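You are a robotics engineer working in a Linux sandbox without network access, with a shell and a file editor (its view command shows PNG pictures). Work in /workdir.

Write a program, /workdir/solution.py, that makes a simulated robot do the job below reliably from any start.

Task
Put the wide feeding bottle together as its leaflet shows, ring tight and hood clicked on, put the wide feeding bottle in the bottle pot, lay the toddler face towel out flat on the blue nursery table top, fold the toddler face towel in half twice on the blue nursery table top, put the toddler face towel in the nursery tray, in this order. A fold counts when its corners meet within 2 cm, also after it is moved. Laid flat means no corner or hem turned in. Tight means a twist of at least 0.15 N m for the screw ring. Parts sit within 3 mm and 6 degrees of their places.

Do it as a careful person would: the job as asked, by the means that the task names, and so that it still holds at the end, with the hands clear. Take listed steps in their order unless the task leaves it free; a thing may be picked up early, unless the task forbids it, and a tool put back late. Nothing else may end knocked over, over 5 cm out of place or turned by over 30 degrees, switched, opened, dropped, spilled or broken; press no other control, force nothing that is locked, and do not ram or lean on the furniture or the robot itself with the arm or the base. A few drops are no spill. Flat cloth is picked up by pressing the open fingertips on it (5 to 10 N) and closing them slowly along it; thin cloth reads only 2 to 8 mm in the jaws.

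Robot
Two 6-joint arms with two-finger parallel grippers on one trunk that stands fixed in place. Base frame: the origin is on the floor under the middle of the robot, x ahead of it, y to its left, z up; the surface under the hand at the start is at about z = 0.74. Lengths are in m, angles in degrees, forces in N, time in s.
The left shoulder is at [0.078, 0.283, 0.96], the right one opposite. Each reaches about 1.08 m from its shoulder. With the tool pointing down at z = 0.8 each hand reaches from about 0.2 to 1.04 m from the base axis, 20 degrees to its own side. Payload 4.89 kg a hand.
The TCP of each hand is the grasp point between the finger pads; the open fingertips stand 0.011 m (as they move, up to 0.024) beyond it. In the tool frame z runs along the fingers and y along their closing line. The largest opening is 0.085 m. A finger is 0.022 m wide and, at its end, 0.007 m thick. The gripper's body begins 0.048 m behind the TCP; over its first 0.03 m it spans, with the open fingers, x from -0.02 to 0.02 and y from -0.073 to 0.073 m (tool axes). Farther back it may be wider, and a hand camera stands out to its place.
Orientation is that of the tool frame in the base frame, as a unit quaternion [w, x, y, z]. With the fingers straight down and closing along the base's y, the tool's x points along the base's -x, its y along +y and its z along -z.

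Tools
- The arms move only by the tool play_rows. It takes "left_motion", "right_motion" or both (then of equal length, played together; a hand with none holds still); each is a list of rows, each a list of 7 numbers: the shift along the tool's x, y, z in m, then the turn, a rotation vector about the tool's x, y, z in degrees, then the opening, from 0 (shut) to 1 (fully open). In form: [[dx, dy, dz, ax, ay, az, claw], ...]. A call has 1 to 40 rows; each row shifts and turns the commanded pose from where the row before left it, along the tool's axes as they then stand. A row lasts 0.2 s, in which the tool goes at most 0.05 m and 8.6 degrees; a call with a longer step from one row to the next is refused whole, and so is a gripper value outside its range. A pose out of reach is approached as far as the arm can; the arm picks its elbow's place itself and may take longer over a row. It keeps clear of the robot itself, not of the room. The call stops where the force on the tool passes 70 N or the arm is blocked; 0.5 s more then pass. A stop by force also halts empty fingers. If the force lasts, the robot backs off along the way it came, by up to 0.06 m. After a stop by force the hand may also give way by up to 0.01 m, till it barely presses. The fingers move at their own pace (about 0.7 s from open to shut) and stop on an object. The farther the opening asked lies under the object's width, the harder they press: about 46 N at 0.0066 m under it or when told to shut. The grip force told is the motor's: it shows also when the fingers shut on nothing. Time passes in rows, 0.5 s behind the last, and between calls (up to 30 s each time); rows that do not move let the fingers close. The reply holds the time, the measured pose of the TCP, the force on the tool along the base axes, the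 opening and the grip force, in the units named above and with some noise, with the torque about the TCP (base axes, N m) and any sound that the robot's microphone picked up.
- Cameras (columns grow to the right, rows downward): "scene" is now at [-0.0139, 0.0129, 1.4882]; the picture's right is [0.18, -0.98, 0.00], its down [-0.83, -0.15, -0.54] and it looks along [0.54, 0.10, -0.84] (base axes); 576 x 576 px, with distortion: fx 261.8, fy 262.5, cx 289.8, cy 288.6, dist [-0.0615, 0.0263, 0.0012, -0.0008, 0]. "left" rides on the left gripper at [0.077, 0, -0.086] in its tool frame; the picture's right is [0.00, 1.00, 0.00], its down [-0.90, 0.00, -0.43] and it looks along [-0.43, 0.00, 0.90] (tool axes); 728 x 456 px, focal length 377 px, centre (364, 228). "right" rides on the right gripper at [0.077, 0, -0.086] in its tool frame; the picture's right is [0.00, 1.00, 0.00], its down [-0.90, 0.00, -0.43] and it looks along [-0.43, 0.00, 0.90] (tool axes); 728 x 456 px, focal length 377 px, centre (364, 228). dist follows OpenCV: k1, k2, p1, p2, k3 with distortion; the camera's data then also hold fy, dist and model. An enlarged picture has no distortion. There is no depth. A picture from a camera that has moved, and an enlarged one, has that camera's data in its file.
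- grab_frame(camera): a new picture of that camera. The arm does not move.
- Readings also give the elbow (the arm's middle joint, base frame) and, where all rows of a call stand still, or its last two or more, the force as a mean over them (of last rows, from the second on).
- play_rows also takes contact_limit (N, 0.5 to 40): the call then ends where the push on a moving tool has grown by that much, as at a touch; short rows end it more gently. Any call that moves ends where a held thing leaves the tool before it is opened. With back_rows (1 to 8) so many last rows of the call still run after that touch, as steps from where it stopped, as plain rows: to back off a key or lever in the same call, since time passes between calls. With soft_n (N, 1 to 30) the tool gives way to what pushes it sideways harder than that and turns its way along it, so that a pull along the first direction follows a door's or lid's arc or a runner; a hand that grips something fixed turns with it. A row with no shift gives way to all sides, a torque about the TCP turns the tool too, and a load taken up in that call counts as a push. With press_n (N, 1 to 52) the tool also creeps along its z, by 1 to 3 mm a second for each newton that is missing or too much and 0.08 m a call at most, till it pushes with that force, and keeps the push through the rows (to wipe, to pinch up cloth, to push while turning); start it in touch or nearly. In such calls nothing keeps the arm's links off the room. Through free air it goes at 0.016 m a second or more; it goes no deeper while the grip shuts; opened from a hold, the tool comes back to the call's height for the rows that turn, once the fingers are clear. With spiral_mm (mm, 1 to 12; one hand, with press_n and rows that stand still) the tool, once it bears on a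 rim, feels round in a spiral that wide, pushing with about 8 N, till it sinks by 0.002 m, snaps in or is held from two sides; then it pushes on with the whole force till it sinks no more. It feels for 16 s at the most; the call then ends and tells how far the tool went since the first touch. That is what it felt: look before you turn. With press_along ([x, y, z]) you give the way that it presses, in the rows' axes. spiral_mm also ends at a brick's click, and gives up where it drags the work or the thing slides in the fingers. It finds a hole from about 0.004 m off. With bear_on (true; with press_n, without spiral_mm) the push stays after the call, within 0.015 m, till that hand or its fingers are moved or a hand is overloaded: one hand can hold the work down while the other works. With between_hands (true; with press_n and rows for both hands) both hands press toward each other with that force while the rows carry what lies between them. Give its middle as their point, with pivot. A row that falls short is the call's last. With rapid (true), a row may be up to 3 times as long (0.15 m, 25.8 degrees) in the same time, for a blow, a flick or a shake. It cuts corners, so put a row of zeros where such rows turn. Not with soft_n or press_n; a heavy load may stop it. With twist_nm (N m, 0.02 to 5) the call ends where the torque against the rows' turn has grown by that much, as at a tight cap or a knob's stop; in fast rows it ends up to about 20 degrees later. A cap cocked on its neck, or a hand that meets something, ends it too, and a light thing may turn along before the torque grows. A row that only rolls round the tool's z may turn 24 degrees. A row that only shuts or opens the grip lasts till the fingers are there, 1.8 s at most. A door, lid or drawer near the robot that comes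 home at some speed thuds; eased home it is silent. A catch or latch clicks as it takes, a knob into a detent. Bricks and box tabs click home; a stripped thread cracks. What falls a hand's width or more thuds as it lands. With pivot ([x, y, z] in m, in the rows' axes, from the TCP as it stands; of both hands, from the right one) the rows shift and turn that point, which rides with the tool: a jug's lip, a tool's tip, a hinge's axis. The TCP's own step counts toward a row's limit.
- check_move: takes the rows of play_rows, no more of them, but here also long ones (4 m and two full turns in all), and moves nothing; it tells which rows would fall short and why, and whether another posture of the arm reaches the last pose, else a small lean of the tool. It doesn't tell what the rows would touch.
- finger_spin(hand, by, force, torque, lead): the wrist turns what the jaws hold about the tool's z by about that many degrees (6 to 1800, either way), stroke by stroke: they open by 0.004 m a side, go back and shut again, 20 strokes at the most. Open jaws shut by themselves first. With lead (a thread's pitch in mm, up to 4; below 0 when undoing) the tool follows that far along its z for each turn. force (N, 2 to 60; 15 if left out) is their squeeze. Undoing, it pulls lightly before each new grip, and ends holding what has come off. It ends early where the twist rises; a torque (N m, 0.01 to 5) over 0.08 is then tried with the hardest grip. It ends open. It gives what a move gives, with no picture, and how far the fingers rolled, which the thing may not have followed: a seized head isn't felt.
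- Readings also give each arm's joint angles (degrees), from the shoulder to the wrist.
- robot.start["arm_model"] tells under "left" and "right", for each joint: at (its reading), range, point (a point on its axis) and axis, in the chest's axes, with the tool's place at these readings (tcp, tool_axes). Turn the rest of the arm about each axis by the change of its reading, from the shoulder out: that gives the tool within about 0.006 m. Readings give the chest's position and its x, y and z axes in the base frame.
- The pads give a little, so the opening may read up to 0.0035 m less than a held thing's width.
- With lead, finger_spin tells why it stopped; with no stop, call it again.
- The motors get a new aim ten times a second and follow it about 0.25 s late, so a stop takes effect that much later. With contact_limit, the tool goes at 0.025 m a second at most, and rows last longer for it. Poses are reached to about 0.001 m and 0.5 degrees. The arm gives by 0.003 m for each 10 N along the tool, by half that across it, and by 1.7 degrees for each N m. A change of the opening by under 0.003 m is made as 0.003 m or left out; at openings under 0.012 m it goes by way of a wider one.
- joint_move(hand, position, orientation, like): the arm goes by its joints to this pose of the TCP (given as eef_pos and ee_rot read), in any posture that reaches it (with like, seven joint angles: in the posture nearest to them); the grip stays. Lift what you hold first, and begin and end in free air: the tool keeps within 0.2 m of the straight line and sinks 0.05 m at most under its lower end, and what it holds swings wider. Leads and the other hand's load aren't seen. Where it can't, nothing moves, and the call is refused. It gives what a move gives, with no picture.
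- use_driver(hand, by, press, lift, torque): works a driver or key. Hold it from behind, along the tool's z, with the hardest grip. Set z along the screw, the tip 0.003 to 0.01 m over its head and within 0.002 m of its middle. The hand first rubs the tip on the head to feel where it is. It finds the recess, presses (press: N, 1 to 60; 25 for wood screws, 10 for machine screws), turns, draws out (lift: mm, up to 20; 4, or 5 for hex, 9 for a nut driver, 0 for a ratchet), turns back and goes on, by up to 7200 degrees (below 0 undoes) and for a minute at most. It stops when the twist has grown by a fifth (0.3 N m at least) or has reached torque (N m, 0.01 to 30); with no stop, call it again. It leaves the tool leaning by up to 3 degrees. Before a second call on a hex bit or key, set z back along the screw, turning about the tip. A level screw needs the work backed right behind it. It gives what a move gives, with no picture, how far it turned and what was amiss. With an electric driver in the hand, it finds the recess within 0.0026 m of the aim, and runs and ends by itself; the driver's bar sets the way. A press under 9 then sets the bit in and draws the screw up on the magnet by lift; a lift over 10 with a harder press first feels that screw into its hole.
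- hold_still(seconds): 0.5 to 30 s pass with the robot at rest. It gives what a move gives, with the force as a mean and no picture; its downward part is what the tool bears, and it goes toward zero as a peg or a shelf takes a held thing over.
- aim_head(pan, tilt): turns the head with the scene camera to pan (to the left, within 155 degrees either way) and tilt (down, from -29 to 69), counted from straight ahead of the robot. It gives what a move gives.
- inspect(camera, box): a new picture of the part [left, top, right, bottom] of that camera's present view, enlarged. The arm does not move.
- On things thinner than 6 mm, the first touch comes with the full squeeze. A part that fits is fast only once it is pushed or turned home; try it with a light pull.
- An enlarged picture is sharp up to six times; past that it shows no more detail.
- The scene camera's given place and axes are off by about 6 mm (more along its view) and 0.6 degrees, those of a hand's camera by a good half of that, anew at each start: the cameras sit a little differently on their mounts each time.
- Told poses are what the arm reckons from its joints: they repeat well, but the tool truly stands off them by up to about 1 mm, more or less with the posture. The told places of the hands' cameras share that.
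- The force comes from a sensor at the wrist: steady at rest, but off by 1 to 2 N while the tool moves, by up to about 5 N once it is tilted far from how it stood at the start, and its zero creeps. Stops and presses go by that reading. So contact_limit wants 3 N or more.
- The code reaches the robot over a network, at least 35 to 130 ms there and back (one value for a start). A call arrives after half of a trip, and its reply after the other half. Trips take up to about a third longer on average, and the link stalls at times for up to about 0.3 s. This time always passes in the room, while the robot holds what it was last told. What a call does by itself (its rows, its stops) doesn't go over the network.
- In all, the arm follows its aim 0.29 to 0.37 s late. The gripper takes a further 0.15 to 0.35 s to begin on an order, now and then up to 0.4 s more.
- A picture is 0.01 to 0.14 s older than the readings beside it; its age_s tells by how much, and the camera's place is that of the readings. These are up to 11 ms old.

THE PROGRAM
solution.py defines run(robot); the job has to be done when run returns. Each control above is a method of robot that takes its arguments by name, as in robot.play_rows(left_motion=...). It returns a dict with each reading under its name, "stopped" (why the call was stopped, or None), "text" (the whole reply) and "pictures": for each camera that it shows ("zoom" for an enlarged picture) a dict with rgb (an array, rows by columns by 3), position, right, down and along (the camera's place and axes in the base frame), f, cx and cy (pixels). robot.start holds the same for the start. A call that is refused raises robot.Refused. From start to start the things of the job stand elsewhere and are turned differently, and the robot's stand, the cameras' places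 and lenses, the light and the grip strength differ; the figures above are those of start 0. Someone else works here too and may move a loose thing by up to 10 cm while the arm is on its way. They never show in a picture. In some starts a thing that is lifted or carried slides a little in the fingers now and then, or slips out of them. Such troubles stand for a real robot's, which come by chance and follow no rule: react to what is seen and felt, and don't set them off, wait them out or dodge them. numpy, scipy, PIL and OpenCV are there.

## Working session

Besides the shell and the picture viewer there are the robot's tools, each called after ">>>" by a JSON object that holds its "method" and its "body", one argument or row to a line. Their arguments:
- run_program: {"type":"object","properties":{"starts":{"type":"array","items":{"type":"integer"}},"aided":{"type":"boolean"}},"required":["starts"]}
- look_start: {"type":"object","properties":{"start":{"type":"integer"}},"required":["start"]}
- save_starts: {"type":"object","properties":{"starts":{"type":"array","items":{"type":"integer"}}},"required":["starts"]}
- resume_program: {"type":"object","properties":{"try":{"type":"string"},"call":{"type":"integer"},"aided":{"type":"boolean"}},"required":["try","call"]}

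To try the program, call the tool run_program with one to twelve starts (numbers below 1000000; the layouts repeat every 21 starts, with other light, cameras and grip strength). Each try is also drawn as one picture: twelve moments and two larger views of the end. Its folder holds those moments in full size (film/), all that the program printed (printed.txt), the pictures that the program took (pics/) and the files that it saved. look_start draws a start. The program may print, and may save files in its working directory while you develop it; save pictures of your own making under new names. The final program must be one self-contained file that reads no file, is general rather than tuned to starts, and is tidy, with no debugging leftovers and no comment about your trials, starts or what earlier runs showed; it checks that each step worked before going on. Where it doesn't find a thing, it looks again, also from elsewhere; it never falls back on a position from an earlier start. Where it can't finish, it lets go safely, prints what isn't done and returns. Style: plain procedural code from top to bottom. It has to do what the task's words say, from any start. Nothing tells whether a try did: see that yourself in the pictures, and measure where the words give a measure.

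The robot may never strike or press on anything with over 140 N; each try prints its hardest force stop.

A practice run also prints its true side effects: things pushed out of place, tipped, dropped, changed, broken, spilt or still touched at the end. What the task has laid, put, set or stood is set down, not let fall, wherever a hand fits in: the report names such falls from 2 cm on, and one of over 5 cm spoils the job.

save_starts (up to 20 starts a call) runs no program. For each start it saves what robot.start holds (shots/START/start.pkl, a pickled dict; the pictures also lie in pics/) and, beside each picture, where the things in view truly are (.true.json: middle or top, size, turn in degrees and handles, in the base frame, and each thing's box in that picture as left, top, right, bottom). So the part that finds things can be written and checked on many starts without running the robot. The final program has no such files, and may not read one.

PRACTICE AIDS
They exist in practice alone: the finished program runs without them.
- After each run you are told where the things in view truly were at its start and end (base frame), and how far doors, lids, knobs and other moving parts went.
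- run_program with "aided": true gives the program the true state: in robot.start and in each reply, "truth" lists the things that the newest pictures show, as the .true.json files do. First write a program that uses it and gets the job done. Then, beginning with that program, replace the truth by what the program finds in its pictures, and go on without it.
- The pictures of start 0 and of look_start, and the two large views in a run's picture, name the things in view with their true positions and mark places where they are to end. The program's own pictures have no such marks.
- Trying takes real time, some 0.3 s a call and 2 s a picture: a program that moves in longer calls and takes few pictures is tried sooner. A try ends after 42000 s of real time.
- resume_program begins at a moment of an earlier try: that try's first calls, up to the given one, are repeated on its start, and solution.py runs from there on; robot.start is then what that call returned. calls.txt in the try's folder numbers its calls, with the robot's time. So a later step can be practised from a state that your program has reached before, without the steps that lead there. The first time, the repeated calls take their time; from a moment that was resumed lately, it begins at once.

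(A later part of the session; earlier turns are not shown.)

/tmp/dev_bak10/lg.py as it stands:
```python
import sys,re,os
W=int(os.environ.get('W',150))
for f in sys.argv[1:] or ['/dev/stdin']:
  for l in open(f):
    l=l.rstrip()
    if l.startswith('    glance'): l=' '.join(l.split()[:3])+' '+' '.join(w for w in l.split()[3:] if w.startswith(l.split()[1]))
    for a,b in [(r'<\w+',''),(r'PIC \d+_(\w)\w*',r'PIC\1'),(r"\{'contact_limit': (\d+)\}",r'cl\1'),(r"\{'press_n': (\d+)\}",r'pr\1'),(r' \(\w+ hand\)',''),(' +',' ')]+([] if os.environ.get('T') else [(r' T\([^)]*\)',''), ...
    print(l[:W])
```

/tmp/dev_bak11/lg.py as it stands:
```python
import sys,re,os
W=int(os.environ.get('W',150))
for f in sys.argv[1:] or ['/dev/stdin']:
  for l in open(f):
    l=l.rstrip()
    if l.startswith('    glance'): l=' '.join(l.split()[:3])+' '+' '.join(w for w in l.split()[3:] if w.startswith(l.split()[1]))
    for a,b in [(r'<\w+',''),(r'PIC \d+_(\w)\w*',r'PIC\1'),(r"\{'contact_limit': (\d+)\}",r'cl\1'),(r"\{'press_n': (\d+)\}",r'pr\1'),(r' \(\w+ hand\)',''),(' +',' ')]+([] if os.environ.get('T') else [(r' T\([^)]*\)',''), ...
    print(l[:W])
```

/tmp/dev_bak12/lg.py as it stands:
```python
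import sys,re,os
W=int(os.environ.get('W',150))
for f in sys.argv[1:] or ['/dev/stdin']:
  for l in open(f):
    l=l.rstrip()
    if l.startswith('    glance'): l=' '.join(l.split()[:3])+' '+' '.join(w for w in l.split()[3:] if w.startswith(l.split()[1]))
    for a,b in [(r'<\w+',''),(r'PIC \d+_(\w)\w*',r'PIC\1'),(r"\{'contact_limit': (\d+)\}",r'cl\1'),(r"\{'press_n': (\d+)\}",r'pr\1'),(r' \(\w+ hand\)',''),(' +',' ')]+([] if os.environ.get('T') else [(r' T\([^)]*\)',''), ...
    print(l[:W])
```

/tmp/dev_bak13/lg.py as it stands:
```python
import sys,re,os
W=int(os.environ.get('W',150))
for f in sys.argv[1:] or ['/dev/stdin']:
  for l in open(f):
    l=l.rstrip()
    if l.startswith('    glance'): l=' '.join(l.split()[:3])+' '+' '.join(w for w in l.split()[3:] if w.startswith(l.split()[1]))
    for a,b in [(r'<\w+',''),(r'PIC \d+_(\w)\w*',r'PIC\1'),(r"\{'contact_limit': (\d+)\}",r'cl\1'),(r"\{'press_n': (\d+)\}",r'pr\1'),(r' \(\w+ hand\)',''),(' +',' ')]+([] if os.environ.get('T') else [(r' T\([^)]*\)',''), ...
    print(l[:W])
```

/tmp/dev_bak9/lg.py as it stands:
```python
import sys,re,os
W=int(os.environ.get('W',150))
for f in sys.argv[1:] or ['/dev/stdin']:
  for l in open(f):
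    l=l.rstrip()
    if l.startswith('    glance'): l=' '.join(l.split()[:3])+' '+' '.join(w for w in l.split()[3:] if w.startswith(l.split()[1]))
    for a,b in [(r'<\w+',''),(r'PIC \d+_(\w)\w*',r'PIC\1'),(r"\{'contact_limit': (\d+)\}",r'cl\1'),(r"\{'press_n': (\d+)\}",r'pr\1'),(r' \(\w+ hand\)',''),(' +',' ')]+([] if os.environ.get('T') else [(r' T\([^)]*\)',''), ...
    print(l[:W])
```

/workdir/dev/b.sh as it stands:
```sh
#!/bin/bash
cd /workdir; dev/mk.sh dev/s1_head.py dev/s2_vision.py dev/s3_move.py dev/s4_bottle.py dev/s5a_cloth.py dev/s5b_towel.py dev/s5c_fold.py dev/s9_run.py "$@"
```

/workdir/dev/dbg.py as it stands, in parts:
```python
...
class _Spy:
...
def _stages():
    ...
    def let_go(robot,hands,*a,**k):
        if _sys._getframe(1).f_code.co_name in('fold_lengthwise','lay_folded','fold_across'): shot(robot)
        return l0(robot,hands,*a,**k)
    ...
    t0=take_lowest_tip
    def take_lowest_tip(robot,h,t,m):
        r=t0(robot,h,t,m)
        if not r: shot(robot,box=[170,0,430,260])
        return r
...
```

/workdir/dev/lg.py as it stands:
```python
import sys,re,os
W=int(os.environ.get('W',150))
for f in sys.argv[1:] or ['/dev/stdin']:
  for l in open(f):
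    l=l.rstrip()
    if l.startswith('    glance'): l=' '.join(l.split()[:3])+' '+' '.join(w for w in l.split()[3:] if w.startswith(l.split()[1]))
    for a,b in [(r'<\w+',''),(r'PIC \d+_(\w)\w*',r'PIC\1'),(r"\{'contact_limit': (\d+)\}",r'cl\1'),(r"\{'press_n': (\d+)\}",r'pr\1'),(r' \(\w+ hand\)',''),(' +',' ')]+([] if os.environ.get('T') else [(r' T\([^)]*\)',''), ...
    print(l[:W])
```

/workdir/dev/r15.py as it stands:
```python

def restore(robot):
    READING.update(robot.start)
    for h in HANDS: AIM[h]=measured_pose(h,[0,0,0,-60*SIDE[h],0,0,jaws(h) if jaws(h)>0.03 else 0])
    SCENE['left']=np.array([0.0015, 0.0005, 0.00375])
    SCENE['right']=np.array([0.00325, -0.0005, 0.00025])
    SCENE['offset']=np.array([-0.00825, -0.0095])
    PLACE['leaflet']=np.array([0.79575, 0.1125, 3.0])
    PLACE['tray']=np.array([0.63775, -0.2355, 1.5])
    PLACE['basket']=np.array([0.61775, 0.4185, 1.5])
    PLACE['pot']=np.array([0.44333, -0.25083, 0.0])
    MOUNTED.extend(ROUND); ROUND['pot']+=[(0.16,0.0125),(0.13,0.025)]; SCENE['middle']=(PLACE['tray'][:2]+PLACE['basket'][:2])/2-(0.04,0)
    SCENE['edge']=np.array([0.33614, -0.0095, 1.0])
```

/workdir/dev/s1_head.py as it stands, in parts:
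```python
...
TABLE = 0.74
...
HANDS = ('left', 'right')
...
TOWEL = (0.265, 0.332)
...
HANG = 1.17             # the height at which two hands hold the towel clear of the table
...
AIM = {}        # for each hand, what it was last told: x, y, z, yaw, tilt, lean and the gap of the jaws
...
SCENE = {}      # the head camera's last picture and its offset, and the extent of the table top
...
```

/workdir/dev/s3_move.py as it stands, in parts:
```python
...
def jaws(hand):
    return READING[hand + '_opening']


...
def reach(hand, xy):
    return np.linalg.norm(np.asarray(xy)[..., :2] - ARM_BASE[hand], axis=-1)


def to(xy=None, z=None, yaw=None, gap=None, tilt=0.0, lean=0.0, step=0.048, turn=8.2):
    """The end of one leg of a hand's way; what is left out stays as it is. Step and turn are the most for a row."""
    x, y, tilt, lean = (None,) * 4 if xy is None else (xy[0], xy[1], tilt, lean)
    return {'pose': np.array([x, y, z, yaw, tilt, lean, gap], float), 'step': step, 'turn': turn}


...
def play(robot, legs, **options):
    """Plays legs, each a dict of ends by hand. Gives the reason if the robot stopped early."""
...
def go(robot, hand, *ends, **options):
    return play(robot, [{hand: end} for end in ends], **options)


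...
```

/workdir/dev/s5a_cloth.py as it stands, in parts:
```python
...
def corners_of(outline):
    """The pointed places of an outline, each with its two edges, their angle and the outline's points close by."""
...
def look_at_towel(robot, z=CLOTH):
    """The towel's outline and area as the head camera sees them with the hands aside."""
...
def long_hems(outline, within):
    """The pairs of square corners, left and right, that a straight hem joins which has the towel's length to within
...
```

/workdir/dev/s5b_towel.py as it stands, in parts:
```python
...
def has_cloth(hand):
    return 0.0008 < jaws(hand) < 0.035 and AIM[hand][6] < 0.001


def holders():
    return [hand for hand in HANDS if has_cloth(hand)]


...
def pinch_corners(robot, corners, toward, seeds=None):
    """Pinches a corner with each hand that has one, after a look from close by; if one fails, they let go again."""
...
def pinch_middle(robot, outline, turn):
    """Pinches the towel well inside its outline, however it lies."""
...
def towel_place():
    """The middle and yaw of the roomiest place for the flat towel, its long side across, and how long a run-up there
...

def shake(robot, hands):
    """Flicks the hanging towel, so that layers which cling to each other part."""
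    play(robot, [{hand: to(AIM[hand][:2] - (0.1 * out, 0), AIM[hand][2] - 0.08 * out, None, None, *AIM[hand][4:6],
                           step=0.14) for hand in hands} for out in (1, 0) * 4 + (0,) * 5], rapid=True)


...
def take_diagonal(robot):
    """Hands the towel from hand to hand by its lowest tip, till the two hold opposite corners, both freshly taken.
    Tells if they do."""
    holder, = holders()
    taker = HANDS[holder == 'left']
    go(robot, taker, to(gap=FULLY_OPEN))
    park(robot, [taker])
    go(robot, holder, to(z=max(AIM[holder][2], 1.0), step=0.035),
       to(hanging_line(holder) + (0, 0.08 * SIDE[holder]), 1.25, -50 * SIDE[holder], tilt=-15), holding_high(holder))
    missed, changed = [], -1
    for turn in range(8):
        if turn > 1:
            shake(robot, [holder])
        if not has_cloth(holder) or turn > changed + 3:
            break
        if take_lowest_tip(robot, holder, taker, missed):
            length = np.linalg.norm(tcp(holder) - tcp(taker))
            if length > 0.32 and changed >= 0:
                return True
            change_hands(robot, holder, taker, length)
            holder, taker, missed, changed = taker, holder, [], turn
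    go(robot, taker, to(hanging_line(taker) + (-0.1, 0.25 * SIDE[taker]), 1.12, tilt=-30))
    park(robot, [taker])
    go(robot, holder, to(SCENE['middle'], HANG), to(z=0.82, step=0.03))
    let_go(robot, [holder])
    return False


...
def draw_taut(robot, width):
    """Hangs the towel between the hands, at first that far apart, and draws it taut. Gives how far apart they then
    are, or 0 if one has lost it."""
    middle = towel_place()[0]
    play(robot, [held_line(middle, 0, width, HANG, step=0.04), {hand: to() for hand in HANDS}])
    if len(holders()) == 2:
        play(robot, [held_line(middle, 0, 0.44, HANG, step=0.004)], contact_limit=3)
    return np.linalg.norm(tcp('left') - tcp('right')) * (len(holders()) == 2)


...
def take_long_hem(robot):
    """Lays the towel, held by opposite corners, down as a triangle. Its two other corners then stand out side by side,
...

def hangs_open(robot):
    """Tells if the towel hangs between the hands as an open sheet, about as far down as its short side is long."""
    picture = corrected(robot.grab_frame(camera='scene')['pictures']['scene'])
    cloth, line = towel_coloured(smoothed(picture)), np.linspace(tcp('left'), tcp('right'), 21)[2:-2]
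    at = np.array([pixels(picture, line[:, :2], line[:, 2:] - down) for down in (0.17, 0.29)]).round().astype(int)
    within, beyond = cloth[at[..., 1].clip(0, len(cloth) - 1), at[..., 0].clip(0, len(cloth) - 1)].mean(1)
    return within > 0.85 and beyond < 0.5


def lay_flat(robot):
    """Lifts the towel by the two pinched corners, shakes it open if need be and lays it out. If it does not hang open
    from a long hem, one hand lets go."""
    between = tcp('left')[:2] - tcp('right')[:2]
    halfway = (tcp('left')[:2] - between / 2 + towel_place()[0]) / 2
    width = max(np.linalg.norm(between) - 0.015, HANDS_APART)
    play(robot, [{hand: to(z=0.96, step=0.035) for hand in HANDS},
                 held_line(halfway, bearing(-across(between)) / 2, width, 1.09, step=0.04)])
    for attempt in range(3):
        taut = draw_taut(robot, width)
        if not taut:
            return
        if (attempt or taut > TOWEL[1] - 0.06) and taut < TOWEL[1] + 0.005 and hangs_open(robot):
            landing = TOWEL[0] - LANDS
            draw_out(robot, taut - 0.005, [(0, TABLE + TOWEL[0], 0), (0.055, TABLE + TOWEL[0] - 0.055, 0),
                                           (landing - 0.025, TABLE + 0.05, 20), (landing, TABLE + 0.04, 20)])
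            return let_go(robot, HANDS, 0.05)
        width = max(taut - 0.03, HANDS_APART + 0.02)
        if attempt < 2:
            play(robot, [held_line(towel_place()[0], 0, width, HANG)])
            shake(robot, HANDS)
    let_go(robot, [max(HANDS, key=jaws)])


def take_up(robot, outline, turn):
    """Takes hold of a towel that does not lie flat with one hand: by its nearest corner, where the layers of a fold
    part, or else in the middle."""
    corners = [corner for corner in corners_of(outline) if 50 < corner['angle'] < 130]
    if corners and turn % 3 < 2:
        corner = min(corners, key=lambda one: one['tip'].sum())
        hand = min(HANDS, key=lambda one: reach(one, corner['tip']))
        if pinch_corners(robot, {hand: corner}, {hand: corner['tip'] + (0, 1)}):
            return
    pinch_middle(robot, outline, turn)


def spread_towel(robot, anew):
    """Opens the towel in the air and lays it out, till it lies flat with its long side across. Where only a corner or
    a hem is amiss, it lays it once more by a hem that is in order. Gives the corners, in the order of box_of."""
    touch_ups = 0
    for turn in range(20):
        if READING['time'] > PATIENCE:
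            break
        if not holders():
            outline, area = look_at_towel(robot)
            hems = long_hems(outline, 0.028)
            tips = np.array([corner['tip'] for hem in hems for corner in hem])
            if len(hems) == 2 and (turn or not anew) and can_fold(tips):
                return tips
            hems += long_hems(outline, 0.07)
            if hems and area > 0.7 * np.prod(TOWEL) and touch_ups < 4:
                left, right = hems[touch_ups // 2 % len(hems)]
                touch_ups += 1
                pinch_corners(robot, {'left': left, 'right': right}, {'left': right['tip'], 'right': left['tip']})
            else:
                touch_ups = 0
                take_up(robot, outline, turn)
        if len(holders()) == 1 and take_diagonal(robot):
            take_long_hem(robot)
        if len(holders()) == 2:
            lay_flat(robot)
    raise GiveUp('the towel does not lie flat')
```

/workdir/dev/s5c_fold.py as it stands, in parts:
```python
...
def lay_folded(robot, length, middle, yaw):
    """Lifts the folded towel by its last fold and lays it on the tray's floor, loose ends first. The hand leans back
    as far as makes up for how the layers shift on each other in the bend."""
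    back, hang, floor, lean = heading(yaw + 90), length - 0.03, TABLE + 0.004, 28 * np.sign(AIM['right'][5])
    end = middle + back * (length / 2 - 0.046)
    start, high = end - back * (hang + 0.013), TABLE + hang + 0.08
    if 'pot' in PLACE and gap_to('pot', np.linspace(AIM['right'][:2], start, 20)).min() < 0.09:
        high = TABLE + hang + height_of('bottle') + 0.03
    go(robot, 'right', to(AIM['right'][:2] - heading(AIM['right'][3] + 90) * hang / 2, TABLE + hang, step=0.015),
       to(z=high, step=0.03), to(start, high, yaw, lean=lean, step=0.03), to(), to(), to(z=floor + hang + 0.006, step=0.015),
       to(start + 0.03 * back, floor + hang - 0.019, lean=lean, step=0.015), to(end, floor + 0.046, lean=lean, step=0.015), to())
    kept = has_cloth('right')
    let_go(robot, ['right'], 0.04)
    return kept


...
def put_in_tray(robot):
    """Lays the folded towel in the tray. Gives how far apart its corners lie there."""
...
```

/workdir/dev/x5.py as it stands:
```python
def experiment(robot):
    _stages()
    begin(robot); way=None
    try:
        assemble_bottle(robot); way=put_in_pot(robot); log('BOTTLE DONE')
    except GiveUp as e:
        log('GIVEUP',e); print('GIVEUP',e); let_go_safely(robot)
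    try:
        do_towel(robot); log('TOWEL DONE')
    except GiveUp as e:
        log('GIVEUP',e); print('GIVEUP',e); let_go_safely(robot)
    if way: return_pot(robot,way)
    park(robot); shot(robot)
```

```bash
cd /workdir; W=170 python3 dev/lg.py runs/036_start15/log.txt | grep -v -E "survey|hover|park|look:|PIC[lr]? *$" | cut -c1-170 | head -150
```

```text
#1 PICs bottle(440,-248,796,0) sleeve(441,-248,771,0) ring(440,-248,849,0) hood(440,-248,875,0) towel (486,-81,743) (495,-93,749) (489,-96,754) (490,-88,762) open 0.27 po
#2 PICs
 look_at_towel area 0.0265 (499,-98|122) (639,-81|85) (608,84|104) (470,76|98)
 corner_below d(-12.5,7.1) 96
#6 554s pinch:1179 R(485.9,-69.9,783.1) o65.7 F0.4
#7 556s pinch:1183 R(485.9,-70.1,773.3) o65.7 F1.7 pr7
#8 558s pinch:1183 R(486.2,-69.7,770.1) o66.0 F4.7 pr7
#9 560s pinch:1188 R(509.9,-52.4,776) o5.3 F7.5 pr7
#10 562s pinch:1189 R(510,-52.4,787.4) o5.3 F-0.8
#11 PICs towel (486,-84,746) (498,-91,762) (518,-66,769) (519,-64,796) open 0.27
 pinch_corners => True
#12 568s experiment:1823 R(579.2,-68.2,1429.7) o5.0 F0.5
#13 PICs towel (508,-29,1167) (519,-54,1148) (575,-70,1406) (566,-83,1430) open 0.13
PEEK raised
#14 569s experiment:1825 L(450.3,519.2,1061.2) o65.7 F0.2 R(579.3,-68.6,1430) o5.0 F0 {'seconds': 0.5}
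#15 PICs towel (517,-51,1165) (531,-73,1147) (575,-71,1406) (567,-83,1430) open 0.11
PEEK raised+
#16 572s shake2:1817 R(578,-68.9,1429.6) o5.0 F0.7
#17 PICs towel (586,-39,1153) (587,-58,1139) (576,-71,1405) (567,-84,1429) open 0.13
PEEK (1, 0, 1, 0, 1, 0, 1, 0) 0
#18 573s experiment:1828 L(450.8,518.9,1061.3) o65.7 F0.3 R(579.3,-68.9,1429.5) o5.0 F0.1 {'seconds': 0.5}
#19 PICs towel (493,-18,1173) (507,-68,1151) (576,-71,1406) (566,-84,1429) open 0.11
PEEK (1, 0, 1, 0, 1, 0, 1, 0) 1
#20 575s experiment:1828 L(450.8,518.9,1061.4) o65.7 F0.3 R(579.3,-68.9,1429.5) o5.0 F0.2 {'seconds': 0.5}
#21 PICs towel (533,-41,1160) (551,-74,1143) (576,-71,1406) (566,-84,1429) open 0.13
PEEK (1, 0, 1, 0, 1, 0, 1, 0) 2
#22 576s experiment:1828 L(450.8,518.9,1061.3) o65.7 F0.2 R(579.3,-68.9,1429.5) o5.0 F0.3 {'seconds': 0.5}
#23 PICs towel (515,-40,1165) (532,-76,1146) (576,-71,1406) (566,-84,1429) open 0.12
PEEK (1, 0, 1, 0, 1, 0, 1, 0) 3
#24 577s experiment:1828 L(450.8,518.9,1061.3) o65.7 F0.4 R(579.3,-68.9,1429.5) o5.0 F0.1 {'seconds': 0.5}
#25 580s shake2:1817 R(579,-69,1429.1) o5.0 F-0.1
#26 PICs towel (472,-7,1192) (523,-81,1150) (575,-71,1406) (566,-84,1430) open 0.11
PEEK (1, 1, 0, 0, 1, 1, 0, 0) 0
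#27 581s experiment:1828 L(450.3,518.9,1061.1) o65.7 F0.3 R(579.3,-69,1429.5) o5.0 F-0.5 {'seconds': 0.5}
#28 PICs towel (528,3,1165) (571,-82,1140) (576,-71,1406) (566,-84,1430) open 0.13
PEEK (1, 1, 0, 0, 1, 1, 0, 0) 1
#29 583s experiment:1828 L(450.3,518.9,1061.1) o65.7 F0.5 R(579.4,-69,1429.5) o5.0 F0 {'seconds': 0.5}
#30 PICs towel (539,-58,1162) (545,-79,1144) (576,-71,1406) (567,-84,1430) open 0.11
PEEK (1, 1, 0, 0, 1, 1, 0, 0) 2
#31 584s experiment:1828 L(450.3,518.9,1061.1) o65.7 F0.5 R(579.3,-69,1429.5) o5.0 F-0.2 {'seconds': 0.5}
#32 PICs towel (519,0,1167) (556,-82,1142) (576,-71,1406) (567,-84,1430) open 0.13
PEEK (1, 1, 0, 0, 1, 1, 0, 0) 3
#33 585s experiment:1828 L(450.3,518.9,1061.2) o65.7 F0.4 R(579.4,-69,1429.5) o5.0 F0 {'seconds': 0.5}
#34 588s take_diagonal:1340 L(449.5,518.5,1061.2) o85.1 F0.3
#35 591s take_diagonal:1342 R(579.9,-68.9,1430.2) o5.0 F0.5
#37 PICl towel (517,-30,1166) (538,-74,1145) (576,-71,1406) (567,-84,1430) open 0.12
 lowest_tip (619,-39,1132)
#39 PICl towel (519,-32,1165) (540,-74,1145) (576,-71,1406) (567,-84,1430) open 0.12
 lowest_tip (615,-24,1132)
#44 605s take_lowest_tip:1314 L(614.5,-24.1,1132.3) o7.9 F-0.7
#45 606s change_hands:1327 L(578.7,111.1,1278.6) o7.9 F-0.6 R(579.8,-109,1278.6) o5.0 F0.9
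#46 608s change_hands:1330 L(578.3,71.4,1428.8) o7.9 F-4.6 R(562.9,51.1,1158.8) o5.0 F5.4
#47 612s change_hands:1331 R(477.8,-58.7,1156.6) o85.1 F1.5
#48 613s change_hands:1332 L(578.6,71.3,1430) o7.9 F-0.4
 change_hands length 0.303
#50 PICr towel (558,62,1386) (609,56,1370) (535,8,1144) (576,-2,1130) open 0.1
 lowest_tip (616,42,1162)
#52 PICr towel (559,62,1387) (609,56,1370) (536,3,1145) (572,6,1129) open 0.1
#54 PICr towel (560,63,1387) (610,55,1370) (541,4,1144) (579,-1,1129) open 0.11
#56 PICr towel (559,62,1387) (610,55,1370) (539,4,1144) (576,2,1129) open 0.1
 lowest_tip (601,15,1150)
#57 623s take_lowest_tip:1314 R(601.6,15,1149.7) o5.0 F1.4
#58 625s change_hands:1327 L(578.9,110.1,1286.7) o7.9 F0 R(580.6,-110,1286.7) o5.0 F0.6
#59 627s change_hands:1330 L(563.2,-50.4,1172.4) o7.9 F0.1 R(580.3,-69.6,1429.5) o5.0 F0.1
#60 630s change_hands:1331 L(476.9,59.5,1171.4) o85.1 F-0.7
#61 631s change_hands:1332 R(580.5,-69.5,1429.6) o5.0 F0.3
 change_hands length 0.287
#62 635s shake:1291 R(580.1,-69.9,1429.6) o5.0 F0.1
#64 PICl towel (575,-98,1200) (605,-80,1170) (565,-85,1448) (563,-95,1436) open 0.12
 lowest_tip (578,-71,1180)
#66 PICl towel (568,-112,1203) (605,-96,1172) (565,-85,1448) (562,-95,1436) open 0.12
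#68 PICl towel (557,-115,1203) (603,-100,1171) (565,-84,1448) (563,-94,1436) open 0.12
#70 PICl towel (563,-116,1204) (602,-105,1172) (565,-85,1448) (563,-94,1436) open 0.12
 lowest_tip (562,-40,1165)
#71 648s take_lowest_tip:1314 L(561.7,-40.1,1164.6) o7.6 F-0.7
#72 650s change_hands:1327 L(579.6,109.7,1296.9) o7.6 F-0.7 R(580.4,-110.2,1296.8) o5.0 F0.3
#73 652s change_hands:1330 L(579.4,70,1430.5) o7.6 F-0.7 R(563.5,51.3,1189) o5.0 F1.3
#74 655s change_hands:1331 R(477.3,-59.5,1188.7) o84.8 F1
#75 656s change_hands:1332 L(579.5,69.9,1430.3) o7.6 F-0.4
 change_hands length 0.267
#76 660s shake:1291 L(579.6,69.9,1429.8) o7.6 F-0.7
#78 PICr towel (577,45,1372) (602,48,1364) (553,19,1164) (587,23,1158) open 0.11
 lowest_tip (608,48,1186)
#80 PICr towel (577,45,1372) (604,48,1364) (564,17,1163) (606,12,1158) open 0.12
#82 PICr towel (577,45,1372) (604,46,1364) (565,14,1163) (609,12,1158) open 0.12
#84 PICr towel (577,45,1372) (604,47,1364) (565,16,1163) (609,12,1158) open 0.12
 lowest_tip (602,15,1177)
#85 671s take_lowest_tip:1314 R(602.6,15.6,1177.1) o5.0 F1
#86 673s change_hands:1327 L(580.3,109.1,1300.8) o7.6 F-0.5 R(579,-108.7,1300.8) o5.0 F0.8
#87 674s change_hands:1330 L(564.1,-50.4,1196.4) o7.6 F-0.6 R(579.5,-70.1,1429.5) o5.0 F0.1
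#88 677s change_hands:1331 L(478.1,59.2,1196.4) o85.1 F-0.5
#89 678s change_hands:1332 R(579.7,-69.8,1429.8) o5.0 F0.2
 change_hands length 0.260
#90 682s shake:1291 R(579.4,-69.7,1430.5) o5.0 F-0.4
#92 PICl towel (507,-98,1201) (506,-123,1185) (565,-87,1440) (572,-79,1416) open 0.12
 lowest_tip (578,-72,1177)
#94 PICl towel (516,-99,1199) (519,-123,1184) (565,-88,1440) (572,-79,1416) open 0.11
#96 PICl towel (518,-99,1198) (521,-123,1183) (565,-87,1440) (572,-79,1416) open 0.12
 lowest_tip (587,-46,1162)
#99 693s take_lowest_tip:1314 L(585.8,-46,1162.4) o3.6 F-0.9
#100 695s change_hands:1327 L(579.3,109.9,1295.3) o3.6 F-0.7 R(580.1,-109.7,1296.1) o5.0 F1.3
#101 697s change_hands:1330 L(579.9,70.7,1429.3) o3.6 F-0.8 R(563.6,51.7,1188.2) o5.0 F2
#102 700s change_hands:1331 R(477.7,-58.7,1187.9) o85.1 F2
#103 700s change_hands:1332 L(580.2,70.2,1429.6) o3.6 F-0.3
 change_hands length 0.269
#104 705s shake:1291 L(580.1,70.5,1429.4) o3.6 F-0.6
#106 PICr towel (575,45,1387) (587,31,1359) (590,46,1157) (579,22,1170) open 0.12
 lowest_tip (614,44,1180)
#108 PICr towel (575,45,1387) (586,28,1360) (583,42,1157) (579,8,1171) open 0.12
#110 PICr towel (575,45,1387) (587,29,1359) (593,40,1157) (581,18,1170) open 0.12
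#112 PICr towel (575,45,1387) (587,29,1359) (590,43,1157) (581,16,1170) open 0.12
 lowest_tip (587,24,1180)
#113 714s take_lowest_tip:1314 R(586.9,24.7,1180) o4.3 F1.1
#114 716s change_hands:1327 L(579.9,107.4,1303.2) o3.6 F0.3 R(579.7,-105.8,1304.1) o4.3 F1.1
#115 718s change_hands:1330 L(564.8,-51,1201.4) o3.6 F-0.5 R(580.3,-69.3,1430) o4.3 F-0.2
#116 721s change_hands:1331 L(477.4,58.9,1200.9) o85.1 F-0.5
#117 722s change_hands:1332 R(580.1,-69.2,1430.1) o4.3 F0.3
 change_hands length 0.254
#118 726s shake:1291 R(580,-68.9,1429.9) o4.3 F-0.1
#120 PICl towel (535,-102,1187) (541,-133,1185) (573,-76,1407) (571,-79,1432) open 0.12
 lowest_tip (579,-71,1177)
#122 PICl towel (538,-100,1186) (539,-130,1184) (573,-77,1407) (571,-79,1432) open 0.13
#124 PICl towel (539,-99,1185) (542,-129,1183) (573,-76,1407) (571,-79,1432) open 0.13
 lowest_tip (575,-30,1162)
#127 740s take_lowest_tip:1314 L(575.1,-31.1,1161.2) o5.9 F-0.6
#128 742s change_hands:1327 L(579.8,110.8,1294.2) o5.9 F-0.7 R(579.5,-108.6,1295.1) o4.3 F0
#129 744s change_hands:1330 L(580.1,70.6,1430) o5.9 F-0.8 R(563.6,51.4,1186.6) o4.3 F1.4
#130 746s change_hands:1331 R(477.4,-58.6,1185.7) o85.1 F1.7
#131 748s change_hands:1332 L(580.3,70.8,1430.1) o5.9 F-0.3
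 change_hands length 0.271
#132 752s shake:1291 L(580.2,70.9,1430.2) o5.9 F0
#134 PICr towel (597,44,1388) (644,85,1354) (582,31,1139) (529,44,1160) open 0.13
 lowest_tip (615,43,1171)
#136 PICr towel (596,44,1388) (643,85,1353) (588,45,1139) (535,56,1160) open 0.12
#138 PICr towel (597,44,1388) (644,85,1354) (587,39,1139) (537,53,1159) open 0.12
#140 PICr towel (597,44,1388) (644,86,1354) (587,45,1139) (536,58,1160) open 0.12
 lowest_tip (597,32,1159)
#141 763s take_lowest_tip:1314 R(597.2,32.2,1159.6) o0.0 F1.6
#142 766s take_lowest_tip:1319 R(523.2,-61.9,1159) o85.1 F1.7
#143 PICs towel (596,44,1387) (643,84,1353) (585,44,1139) (526,44,1160) open 0.12
#144 768s take_diagonal:1356 R(478.5,-319.2,1119.3) o85.1 F-0.1
#146 774s take_diagonal:1358 L(588.8,92.5,819.5) o5.6 F0.7
#147 777s let_go:1196 L(588.3,92.7,924.6) o65.3 F-0.2
 take_diagonal => False
END wall 4467
```

```bash
cd /workdir && grep -h "jaws" runs/035_start15/printed.txt runs/029_start15/printed.txt; python3 - <<'EOF'
def sub(f,a,b):
    s=open('dev/'+f).read(); assert s.count(a)==1,(f,a,s.count(a)); open('dev/'+f,'w').write(s.replace(a,b))
s=open('dev/s5b_towel.py').read(); a=s.index('def take_up'); b=s.index('def spread_towel')
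open('dev/s5b_towel.py','w').write(s[:a]+'''def take_up(robot, outline, turn):
    """Takes hold of a towel that does not lie flat with one hand: by its nearest corner, or else in the middle. A fold
    that is held by both its layers does not fall open, so it turns these aside like pages till it has a single one."""
    for page in range(3 * (turn % 4 < 3)):
        corners = [corner for corner in corners_of(outline) if 50 < corner['angle'] < 130]
        if not corners:
            break
        corner = min(corners, key=lambda one: one['tip'].sum())
        hand = min(HANDS, key=lambda one: reach(one, corner['tip']))
        if not pinch_corners(robot, {hand: corner}, {hand: corner['tip'] + (0, 1)}):
            break
        if jaws(hand) < 0.0048 or page == 2:
            return
        go(robot, hand, *[to(AIM[hand][:2] + (0, aside), TABLE + over, step=0.03)
                          for aside, over in ((0.07, 0.14), (0.16, 0.15), (0.24, 0.09))])
        let_go(robot, [hand])
        outline = look_at_towel(robot)[0]
    pinch_middle(robot, outline, turn)


'''+s[b:])
sub('s5b_towel.py','''    missed, changed = [], -1
    for turn in range(8):
        if turn > 1:
            shake(robot, [holder])
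        if not has_cloth(holder) or turn > changed + 3:
            break
''','''    missed, fresh = [], False
    for _ in range(5):
        if not has_cloth(holder):
            break
''')
sub('s5b_towel.py','length > 0.32 and changed >= 0','length > 0.32 and fresh')
sub('s5b_towel.py','holder, taker, missed, changed = taker, holder, [], turn','holder, taker, missed, fresh = taker, holder, [], True')
sub('s5b_towel.py','''    go(robot, holder, to(SCENE['middle'], HANG), to(z=0.82, step=0.03))
''','''    middle = towel_place()[0]
    go(robot, holder, to(middle - 0.08, HANG), to(z=1.02, step=0.03), to(middle + 0.08, 0.8, step=0.03))
''')
sub('s5b_towel.py','''            hems += long_hems(outline, 0.07)
            if hems and area > 0.7 * np.prod(TOWEL) and touch_ups < 4:''','''            if area > 0.7 * np.prod(TOWEL):
                hems += long_hems(outline, 0.07)
            if hems and area > 0.45 * np.prod(TOWEL) and touch_ups < 4:''')
s=open('dev/s5b_towel.py').read(); a=s.index('def shake'); b=s.index('def take_lowest_tip'); s=s[:a]+s[b:]
s=s.replace('def hangs_open','''def shake(robot):
    """Flicks the towel that hangs between the hands, so that layers which cling to each other part."""
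    play(robot, [{hand: to(AIM[hand][:2] - (0.1 * out, 0), AIM[hand][2] - 0.08 * out, step=0.14) for hand in HANDS}
                 for out in (1, 0) * 4 + (0,) * 3], rapid=True)


def hangs_open''').replace('shake(robot, HANDS)','shake(robot)')
open('dev/s5b_towel.py','w').write(s)
sub('s5c_fold.py','''    as far as makes up for how the layers shift on each other in the bend."""''','''    as far as makes up for how the layers shift on each other in the bend. A thin pinch leaves the lowest layer more
    slack, which stays behind where it first touches, so the hand then draws the towel less far."""''')
sub('s5c_fold.py','''    start, high = end - back * (hang + 0.013), TABLE + hang + 0.08
''','''    start = end - back * (hang + np.interp(jaws('right'), (0.0132, 0.015), (0.009, 0.017)))
    high = TABLE + hang + 0.08
''')
EOF
cat > dev/x8.py <<'EOF'
CAP=1900
def experiment(robot):
    restore(robot); _stages()
    put_in_tray(robot)
    outline,area=look_at_towel(robot); take_up(robot,outline,0)
    if holders() and take_diagonal(robot):
        take_long_hem(robot)
EOF
dev/b.sh dev/dbg.py dev/x5.py && python3 dev/mock.py 3 2>&1 | tail -3; grep -E "GIVEUP|Error|DONE" /tmp/mock/3/log.txt; dev/b.sh dev/dbg.py dev/r15.py dev/x8.py
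```

```text
jaws 0.0129 z 0.7858
peel jaws 0.0069 [ 0.6084 -0.2871  0.7933]
jaws 0.0125 z 0.7849
jaws 0.0129 z 0.7843
3 done 363 calls 825 s ['sleeve', 'vent', 'teat', 'ring', 'hood']
BOTTLE DONE
TOWEL DONE
```

```bash
cd /workdir; ls; ls runs | tail -5; wc -l dev/s*.py solution.py; cat dev/x8.py; cat dev/dbg.py; cat dev/b.sh
```

```text
__pycache__
dev
pics
runs
shots
solution.py
start0
summ.py
032_start15
033_start15
034_start15
035_start15
036_start15
    81 dev/s1_head.py
   183 dev/s2_vision.py
   240 dev/s3_move.py
   484 dev/s4_bottle.py
   119 dev/s5a_cloth.py
   383 dev/s5b_towel.py
   186 dev/s5c_fold.py
    40 dev/s9_run.py
    13 dev/sheet.py
     9 dev/slide.py
  1830 solution.py
  3568 total
CAP=1900
def experiment(robot):
    restore(robot); _stages()
    put_in_tray(robot)
    outline,area=look_at_towel(robot); take_up(robot,outline,0)
    if holders() and take_diagonal(robot):
        take_long_hem(robot)


# ================= development harness =================
import pickle as _pk, time as _tm, sys as _sys, traceback as _tb
from PIL import Image as _Im
_T0=_tm.time(); CAP=9000
def log(*a):
    with open('log.txt','a') as f: f.write(' '.join(str(x) for x in a)+'\n')
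def _where():
    f=_sys._getframe(2); out=[]
    while f:
        n=f.f_code.co_name
        if n not in ('go','play','run','call','_run','hand_picture','<module>','assemble_bottle','wrapped') and f.f_code.co_filename==_where.__code__.co_filename: out.append(f'{n}:{f.f_lineno}' if len(out)<1 else n)
        f=f.f_back
    return '<'.join(out[:3])
def _r(v,k=1000): return ','.join(f'{x*k:.1f}'.rstrip('0').rstrip('.') for x in np.ravel(v))
_SHORT={'wide feeding bottle':'bottle','grip sleeve':'sleeve','air vent':'vent','amber teat':'teat','screw ring':'ring','teat hood':'hood','bottle pot':'pot'}
TRUTH={}
class _Spy:
    def __init__(s,robot): s.r=robot; s.start=robot.start; s.Refused=robot.Refused; s.n=0; s.old={}
    def __getattr__(s,name):
        def call(**k):
            if _tm.time()-_T0>CAP: raise RuntimeError('wall cap')
            w=_where(); r=getattr(s.r,name)(**k); s.n+=1
            if r.get('pictures') and name in ('grab_frame','inspect'):
                p=next(iter(r['pictures'].values())); f=f"{s.n:03d}_{k['camera'][0]}_"+'_'.join(x.split(':')[0] for x in w.split('<')[1:])
                _Im.fromarray(p['rgb']).save(f+'.jpg',quality=92); _pk.dump((p,r.get('truth'),{'AIM':dict(AIM),'PLACE':dict(PLACE),'offset':SCENE.get('offset'),'edge':SCENE.get('edge'),'shift':{h:SCENE.get(h) for h in HANDS},'R':{a:b for a,b in READING.items() if a!='pictures'}}),open(f+'.pkl','wb'))
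                new=[]
                for t in r.get('truth') or []:
                    if 'centre' in t: TRUTH[t['name']]=t
                    if t['name'] in _SHORT and 'centre' in t:
                        v=np.r_[t['centre'],t['tilt']/1000]; o=s.old.get(t['name'])
                        if o is None or np.abs(v-o).max()>0.0011: new.append(f"{_SHORT[t['name']]}({_r(v)})"); s.old[t['name']]=v
                    if 'own_corners' in t:
                        v=np.array(t['own_corners']); o=s.old.get('towel')
                        if o is None or np.abs(v-o).max()>0.0011: new.append('towel '+' '.join(f'({_r(c)})' for c in v)+f" open {t['lies_open']}"); s.old['towel']=v
                log(f'#{s.n} PIC {f}',*new)
            elif 'time' in r:
                hs=[h for h in HANDS if k.get(h+'_motion')] or list(HANDS); o={a:b for a,b in k.items() if 'motion' not in a and a!='rapid'}
                ex=[l[:70] for l in r['text'].split('\n') if l.startswith('heard')]
                st=(r['stopped'] or '').split(';')[0].replace('stopped in ','').replace('the force on the tool changed by as much as was asked','touch')
                log(f"#{s.n} {r['time']:.0f}s {w}",*[f"{h[0].upper()}({_r(r[h+'_eef_pos'])}) o{r[h+'_opening']*1000:.1f} F({_r(r[h+'_contact_force'],1)})"+(f" T({_r(r[h+'_wrist_torque'],100)})" if o else '') for h in hs],o or '',st,*ex)
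            return r
        return call
def _trace(name,fmt):
    inner=globals()[name]
    def wrapped(*a,**k):
        r=inner(*a,**k); t=fmt(r,*a,**k)
        if t: log('   ',name,t)
        return r
    globals()[name]=wrapped
_trace('find_near',lambda r,v,n,xy,*a,**k: f'{n} {r[0]:.2f} d({_r(r[1]-xy)})' if _sys._getframe(2).f_code.co_name!='glance' else '')
_trace('glance',lambda r,ro,h,w: f'{w} {r} '+' '.join(f'{n}({_r(p[:2].round(3))})' for n,p in PLACE.items() if n in ROUND))
_trace('survey',lambda r,ro: ' '.join(f'{n}({_r(p[:2].round(3))})' for n,p in PLACE.items()))
_trace('look_at_towel',lambda r,*a: f'area {r[1]:.4f} '+' '.join(f"({_r(c['tip'].round(3))}|{c['angle']:.0f})" for c in corners_of(r[0])))
_trace('corner_below',lambda r,ro,h,e,*a: 'none' if not r else f"d({_r(r['tip']-e)}) {r['angle']:.0f}")
_trace('outermost',lambda r,c,w: f"({_r(r)}) way({_r(w,100)})")
_trace('lowest_tip',lambda r,*a: 'none' if r is None else f"({_r(r.round(3))})")
_trace('fold_gauge',lambda r,ro,h,w,i: 'none' if r is None else f"{h[0]} ({_r(r[0].round(3))}) front {1000*(r[0]-tcp(h)[:2])@w:.0f} d {1000*((r[0]-tcp(h)[:2])@w+r[1]):.0f} side {1000*(r[0]-tcp(h)[:2])@-heading(AIM[h][3]):.0f}")
_trace('stacked_corners',lambda r,ro,h,p,w,n: f'{h[0]} at({_r(p.round(3))}) '+' '.join(f'({_r(c.round(3))})' for c in r))
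for _n in('fold_lengthwise','fold_across','put_in_tray'): _trace(_n,lambda r,*a: f"=> {None if r is None else _r(np.round(r,3))}")
_trace('draw_taut',lambda r,*a: f'{r:.3f}')
_trace('change_hands',lambda r,ro,h,t,l: f'length {l:.3f}')
_trace('towel_place',lambda r: f'at ({_r(r[0].round(3))}) yaw {r[1]} run {r[2]*1000:.0f}' if _sys._getframe(2).f_code.co_name=='draw_out' else '')
_trace('box_of',lambda r,o: f"{_r(np.linalg.norm(r[[2,1]]-r[0],axis=1))} fill {cv2.contourArea(o.astype(np.float32))/np.linalg.norm(r[[2,1]]-r[0],axis=1).prod():.2f}")
for _n in('way_aside','take_diagonal','pinch_corners','hangs_open','can_fold','lower_into_pot'): _trace(_n,lambda r,*a: f'=> {bool(r)}')
def shot(robot,hands=(),box=[190,150,450,410]):
    robot.inspect(camera='scene',box=box)
    for h in hands: hand_view(robot,h)
def _stages():
    global pinch,let_go,draw_taut,has_cloth
    p0,l0,d0=pinch,let_go,draw_taut
    def pinch(robot,grips,*a,**k):
        r=p0(robot,grips,*a,**k)
        if _sys._getframe(1).f_code.co_name not in('pinch_middle',): shot(robot)
        return r
    def let_go(robot,hands,*a,**k):
        if _sys._getframe(1).f_code.co_name in('fold_lengthwise','lay_folded','fold_across'): shot(robot)
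        return l0(robot,hands,*a,**k)
    global take_lowest_tip
    t0=take_lowest_tip
    def take_lowest_tip(robot,h,t,m):
        r=t0(robot,h,t,m)
        if not r: shot(robot,box=[170,0,430,260])
        return r
    def draw_taut(robot,*a):
        r=d0(robot,*a)
        if _sys._getframe(1).f_code.co_name=='lay_flat': shot(robot,box=[150,40,450,340])
        return r
_run=run
def run(robot):
    try: (globals().get('experiment') or _run)(_Spy(robot))
    except Exception: log(_tb.format_exc()); print(_tb.format_exc()[-300:])
    log('END wall',round(_tm.time()-_T0))
#!/bin/bash
cd /workdir; dev/mk.sh dev/s1_head.py dev/s2_vision.py dev/s3_move.py dev/s4_bottle.py dev/s5a_cloth.py dev/s5b_towel.py dev/s5c_fold.py dev/s9_run.py "$@"
```

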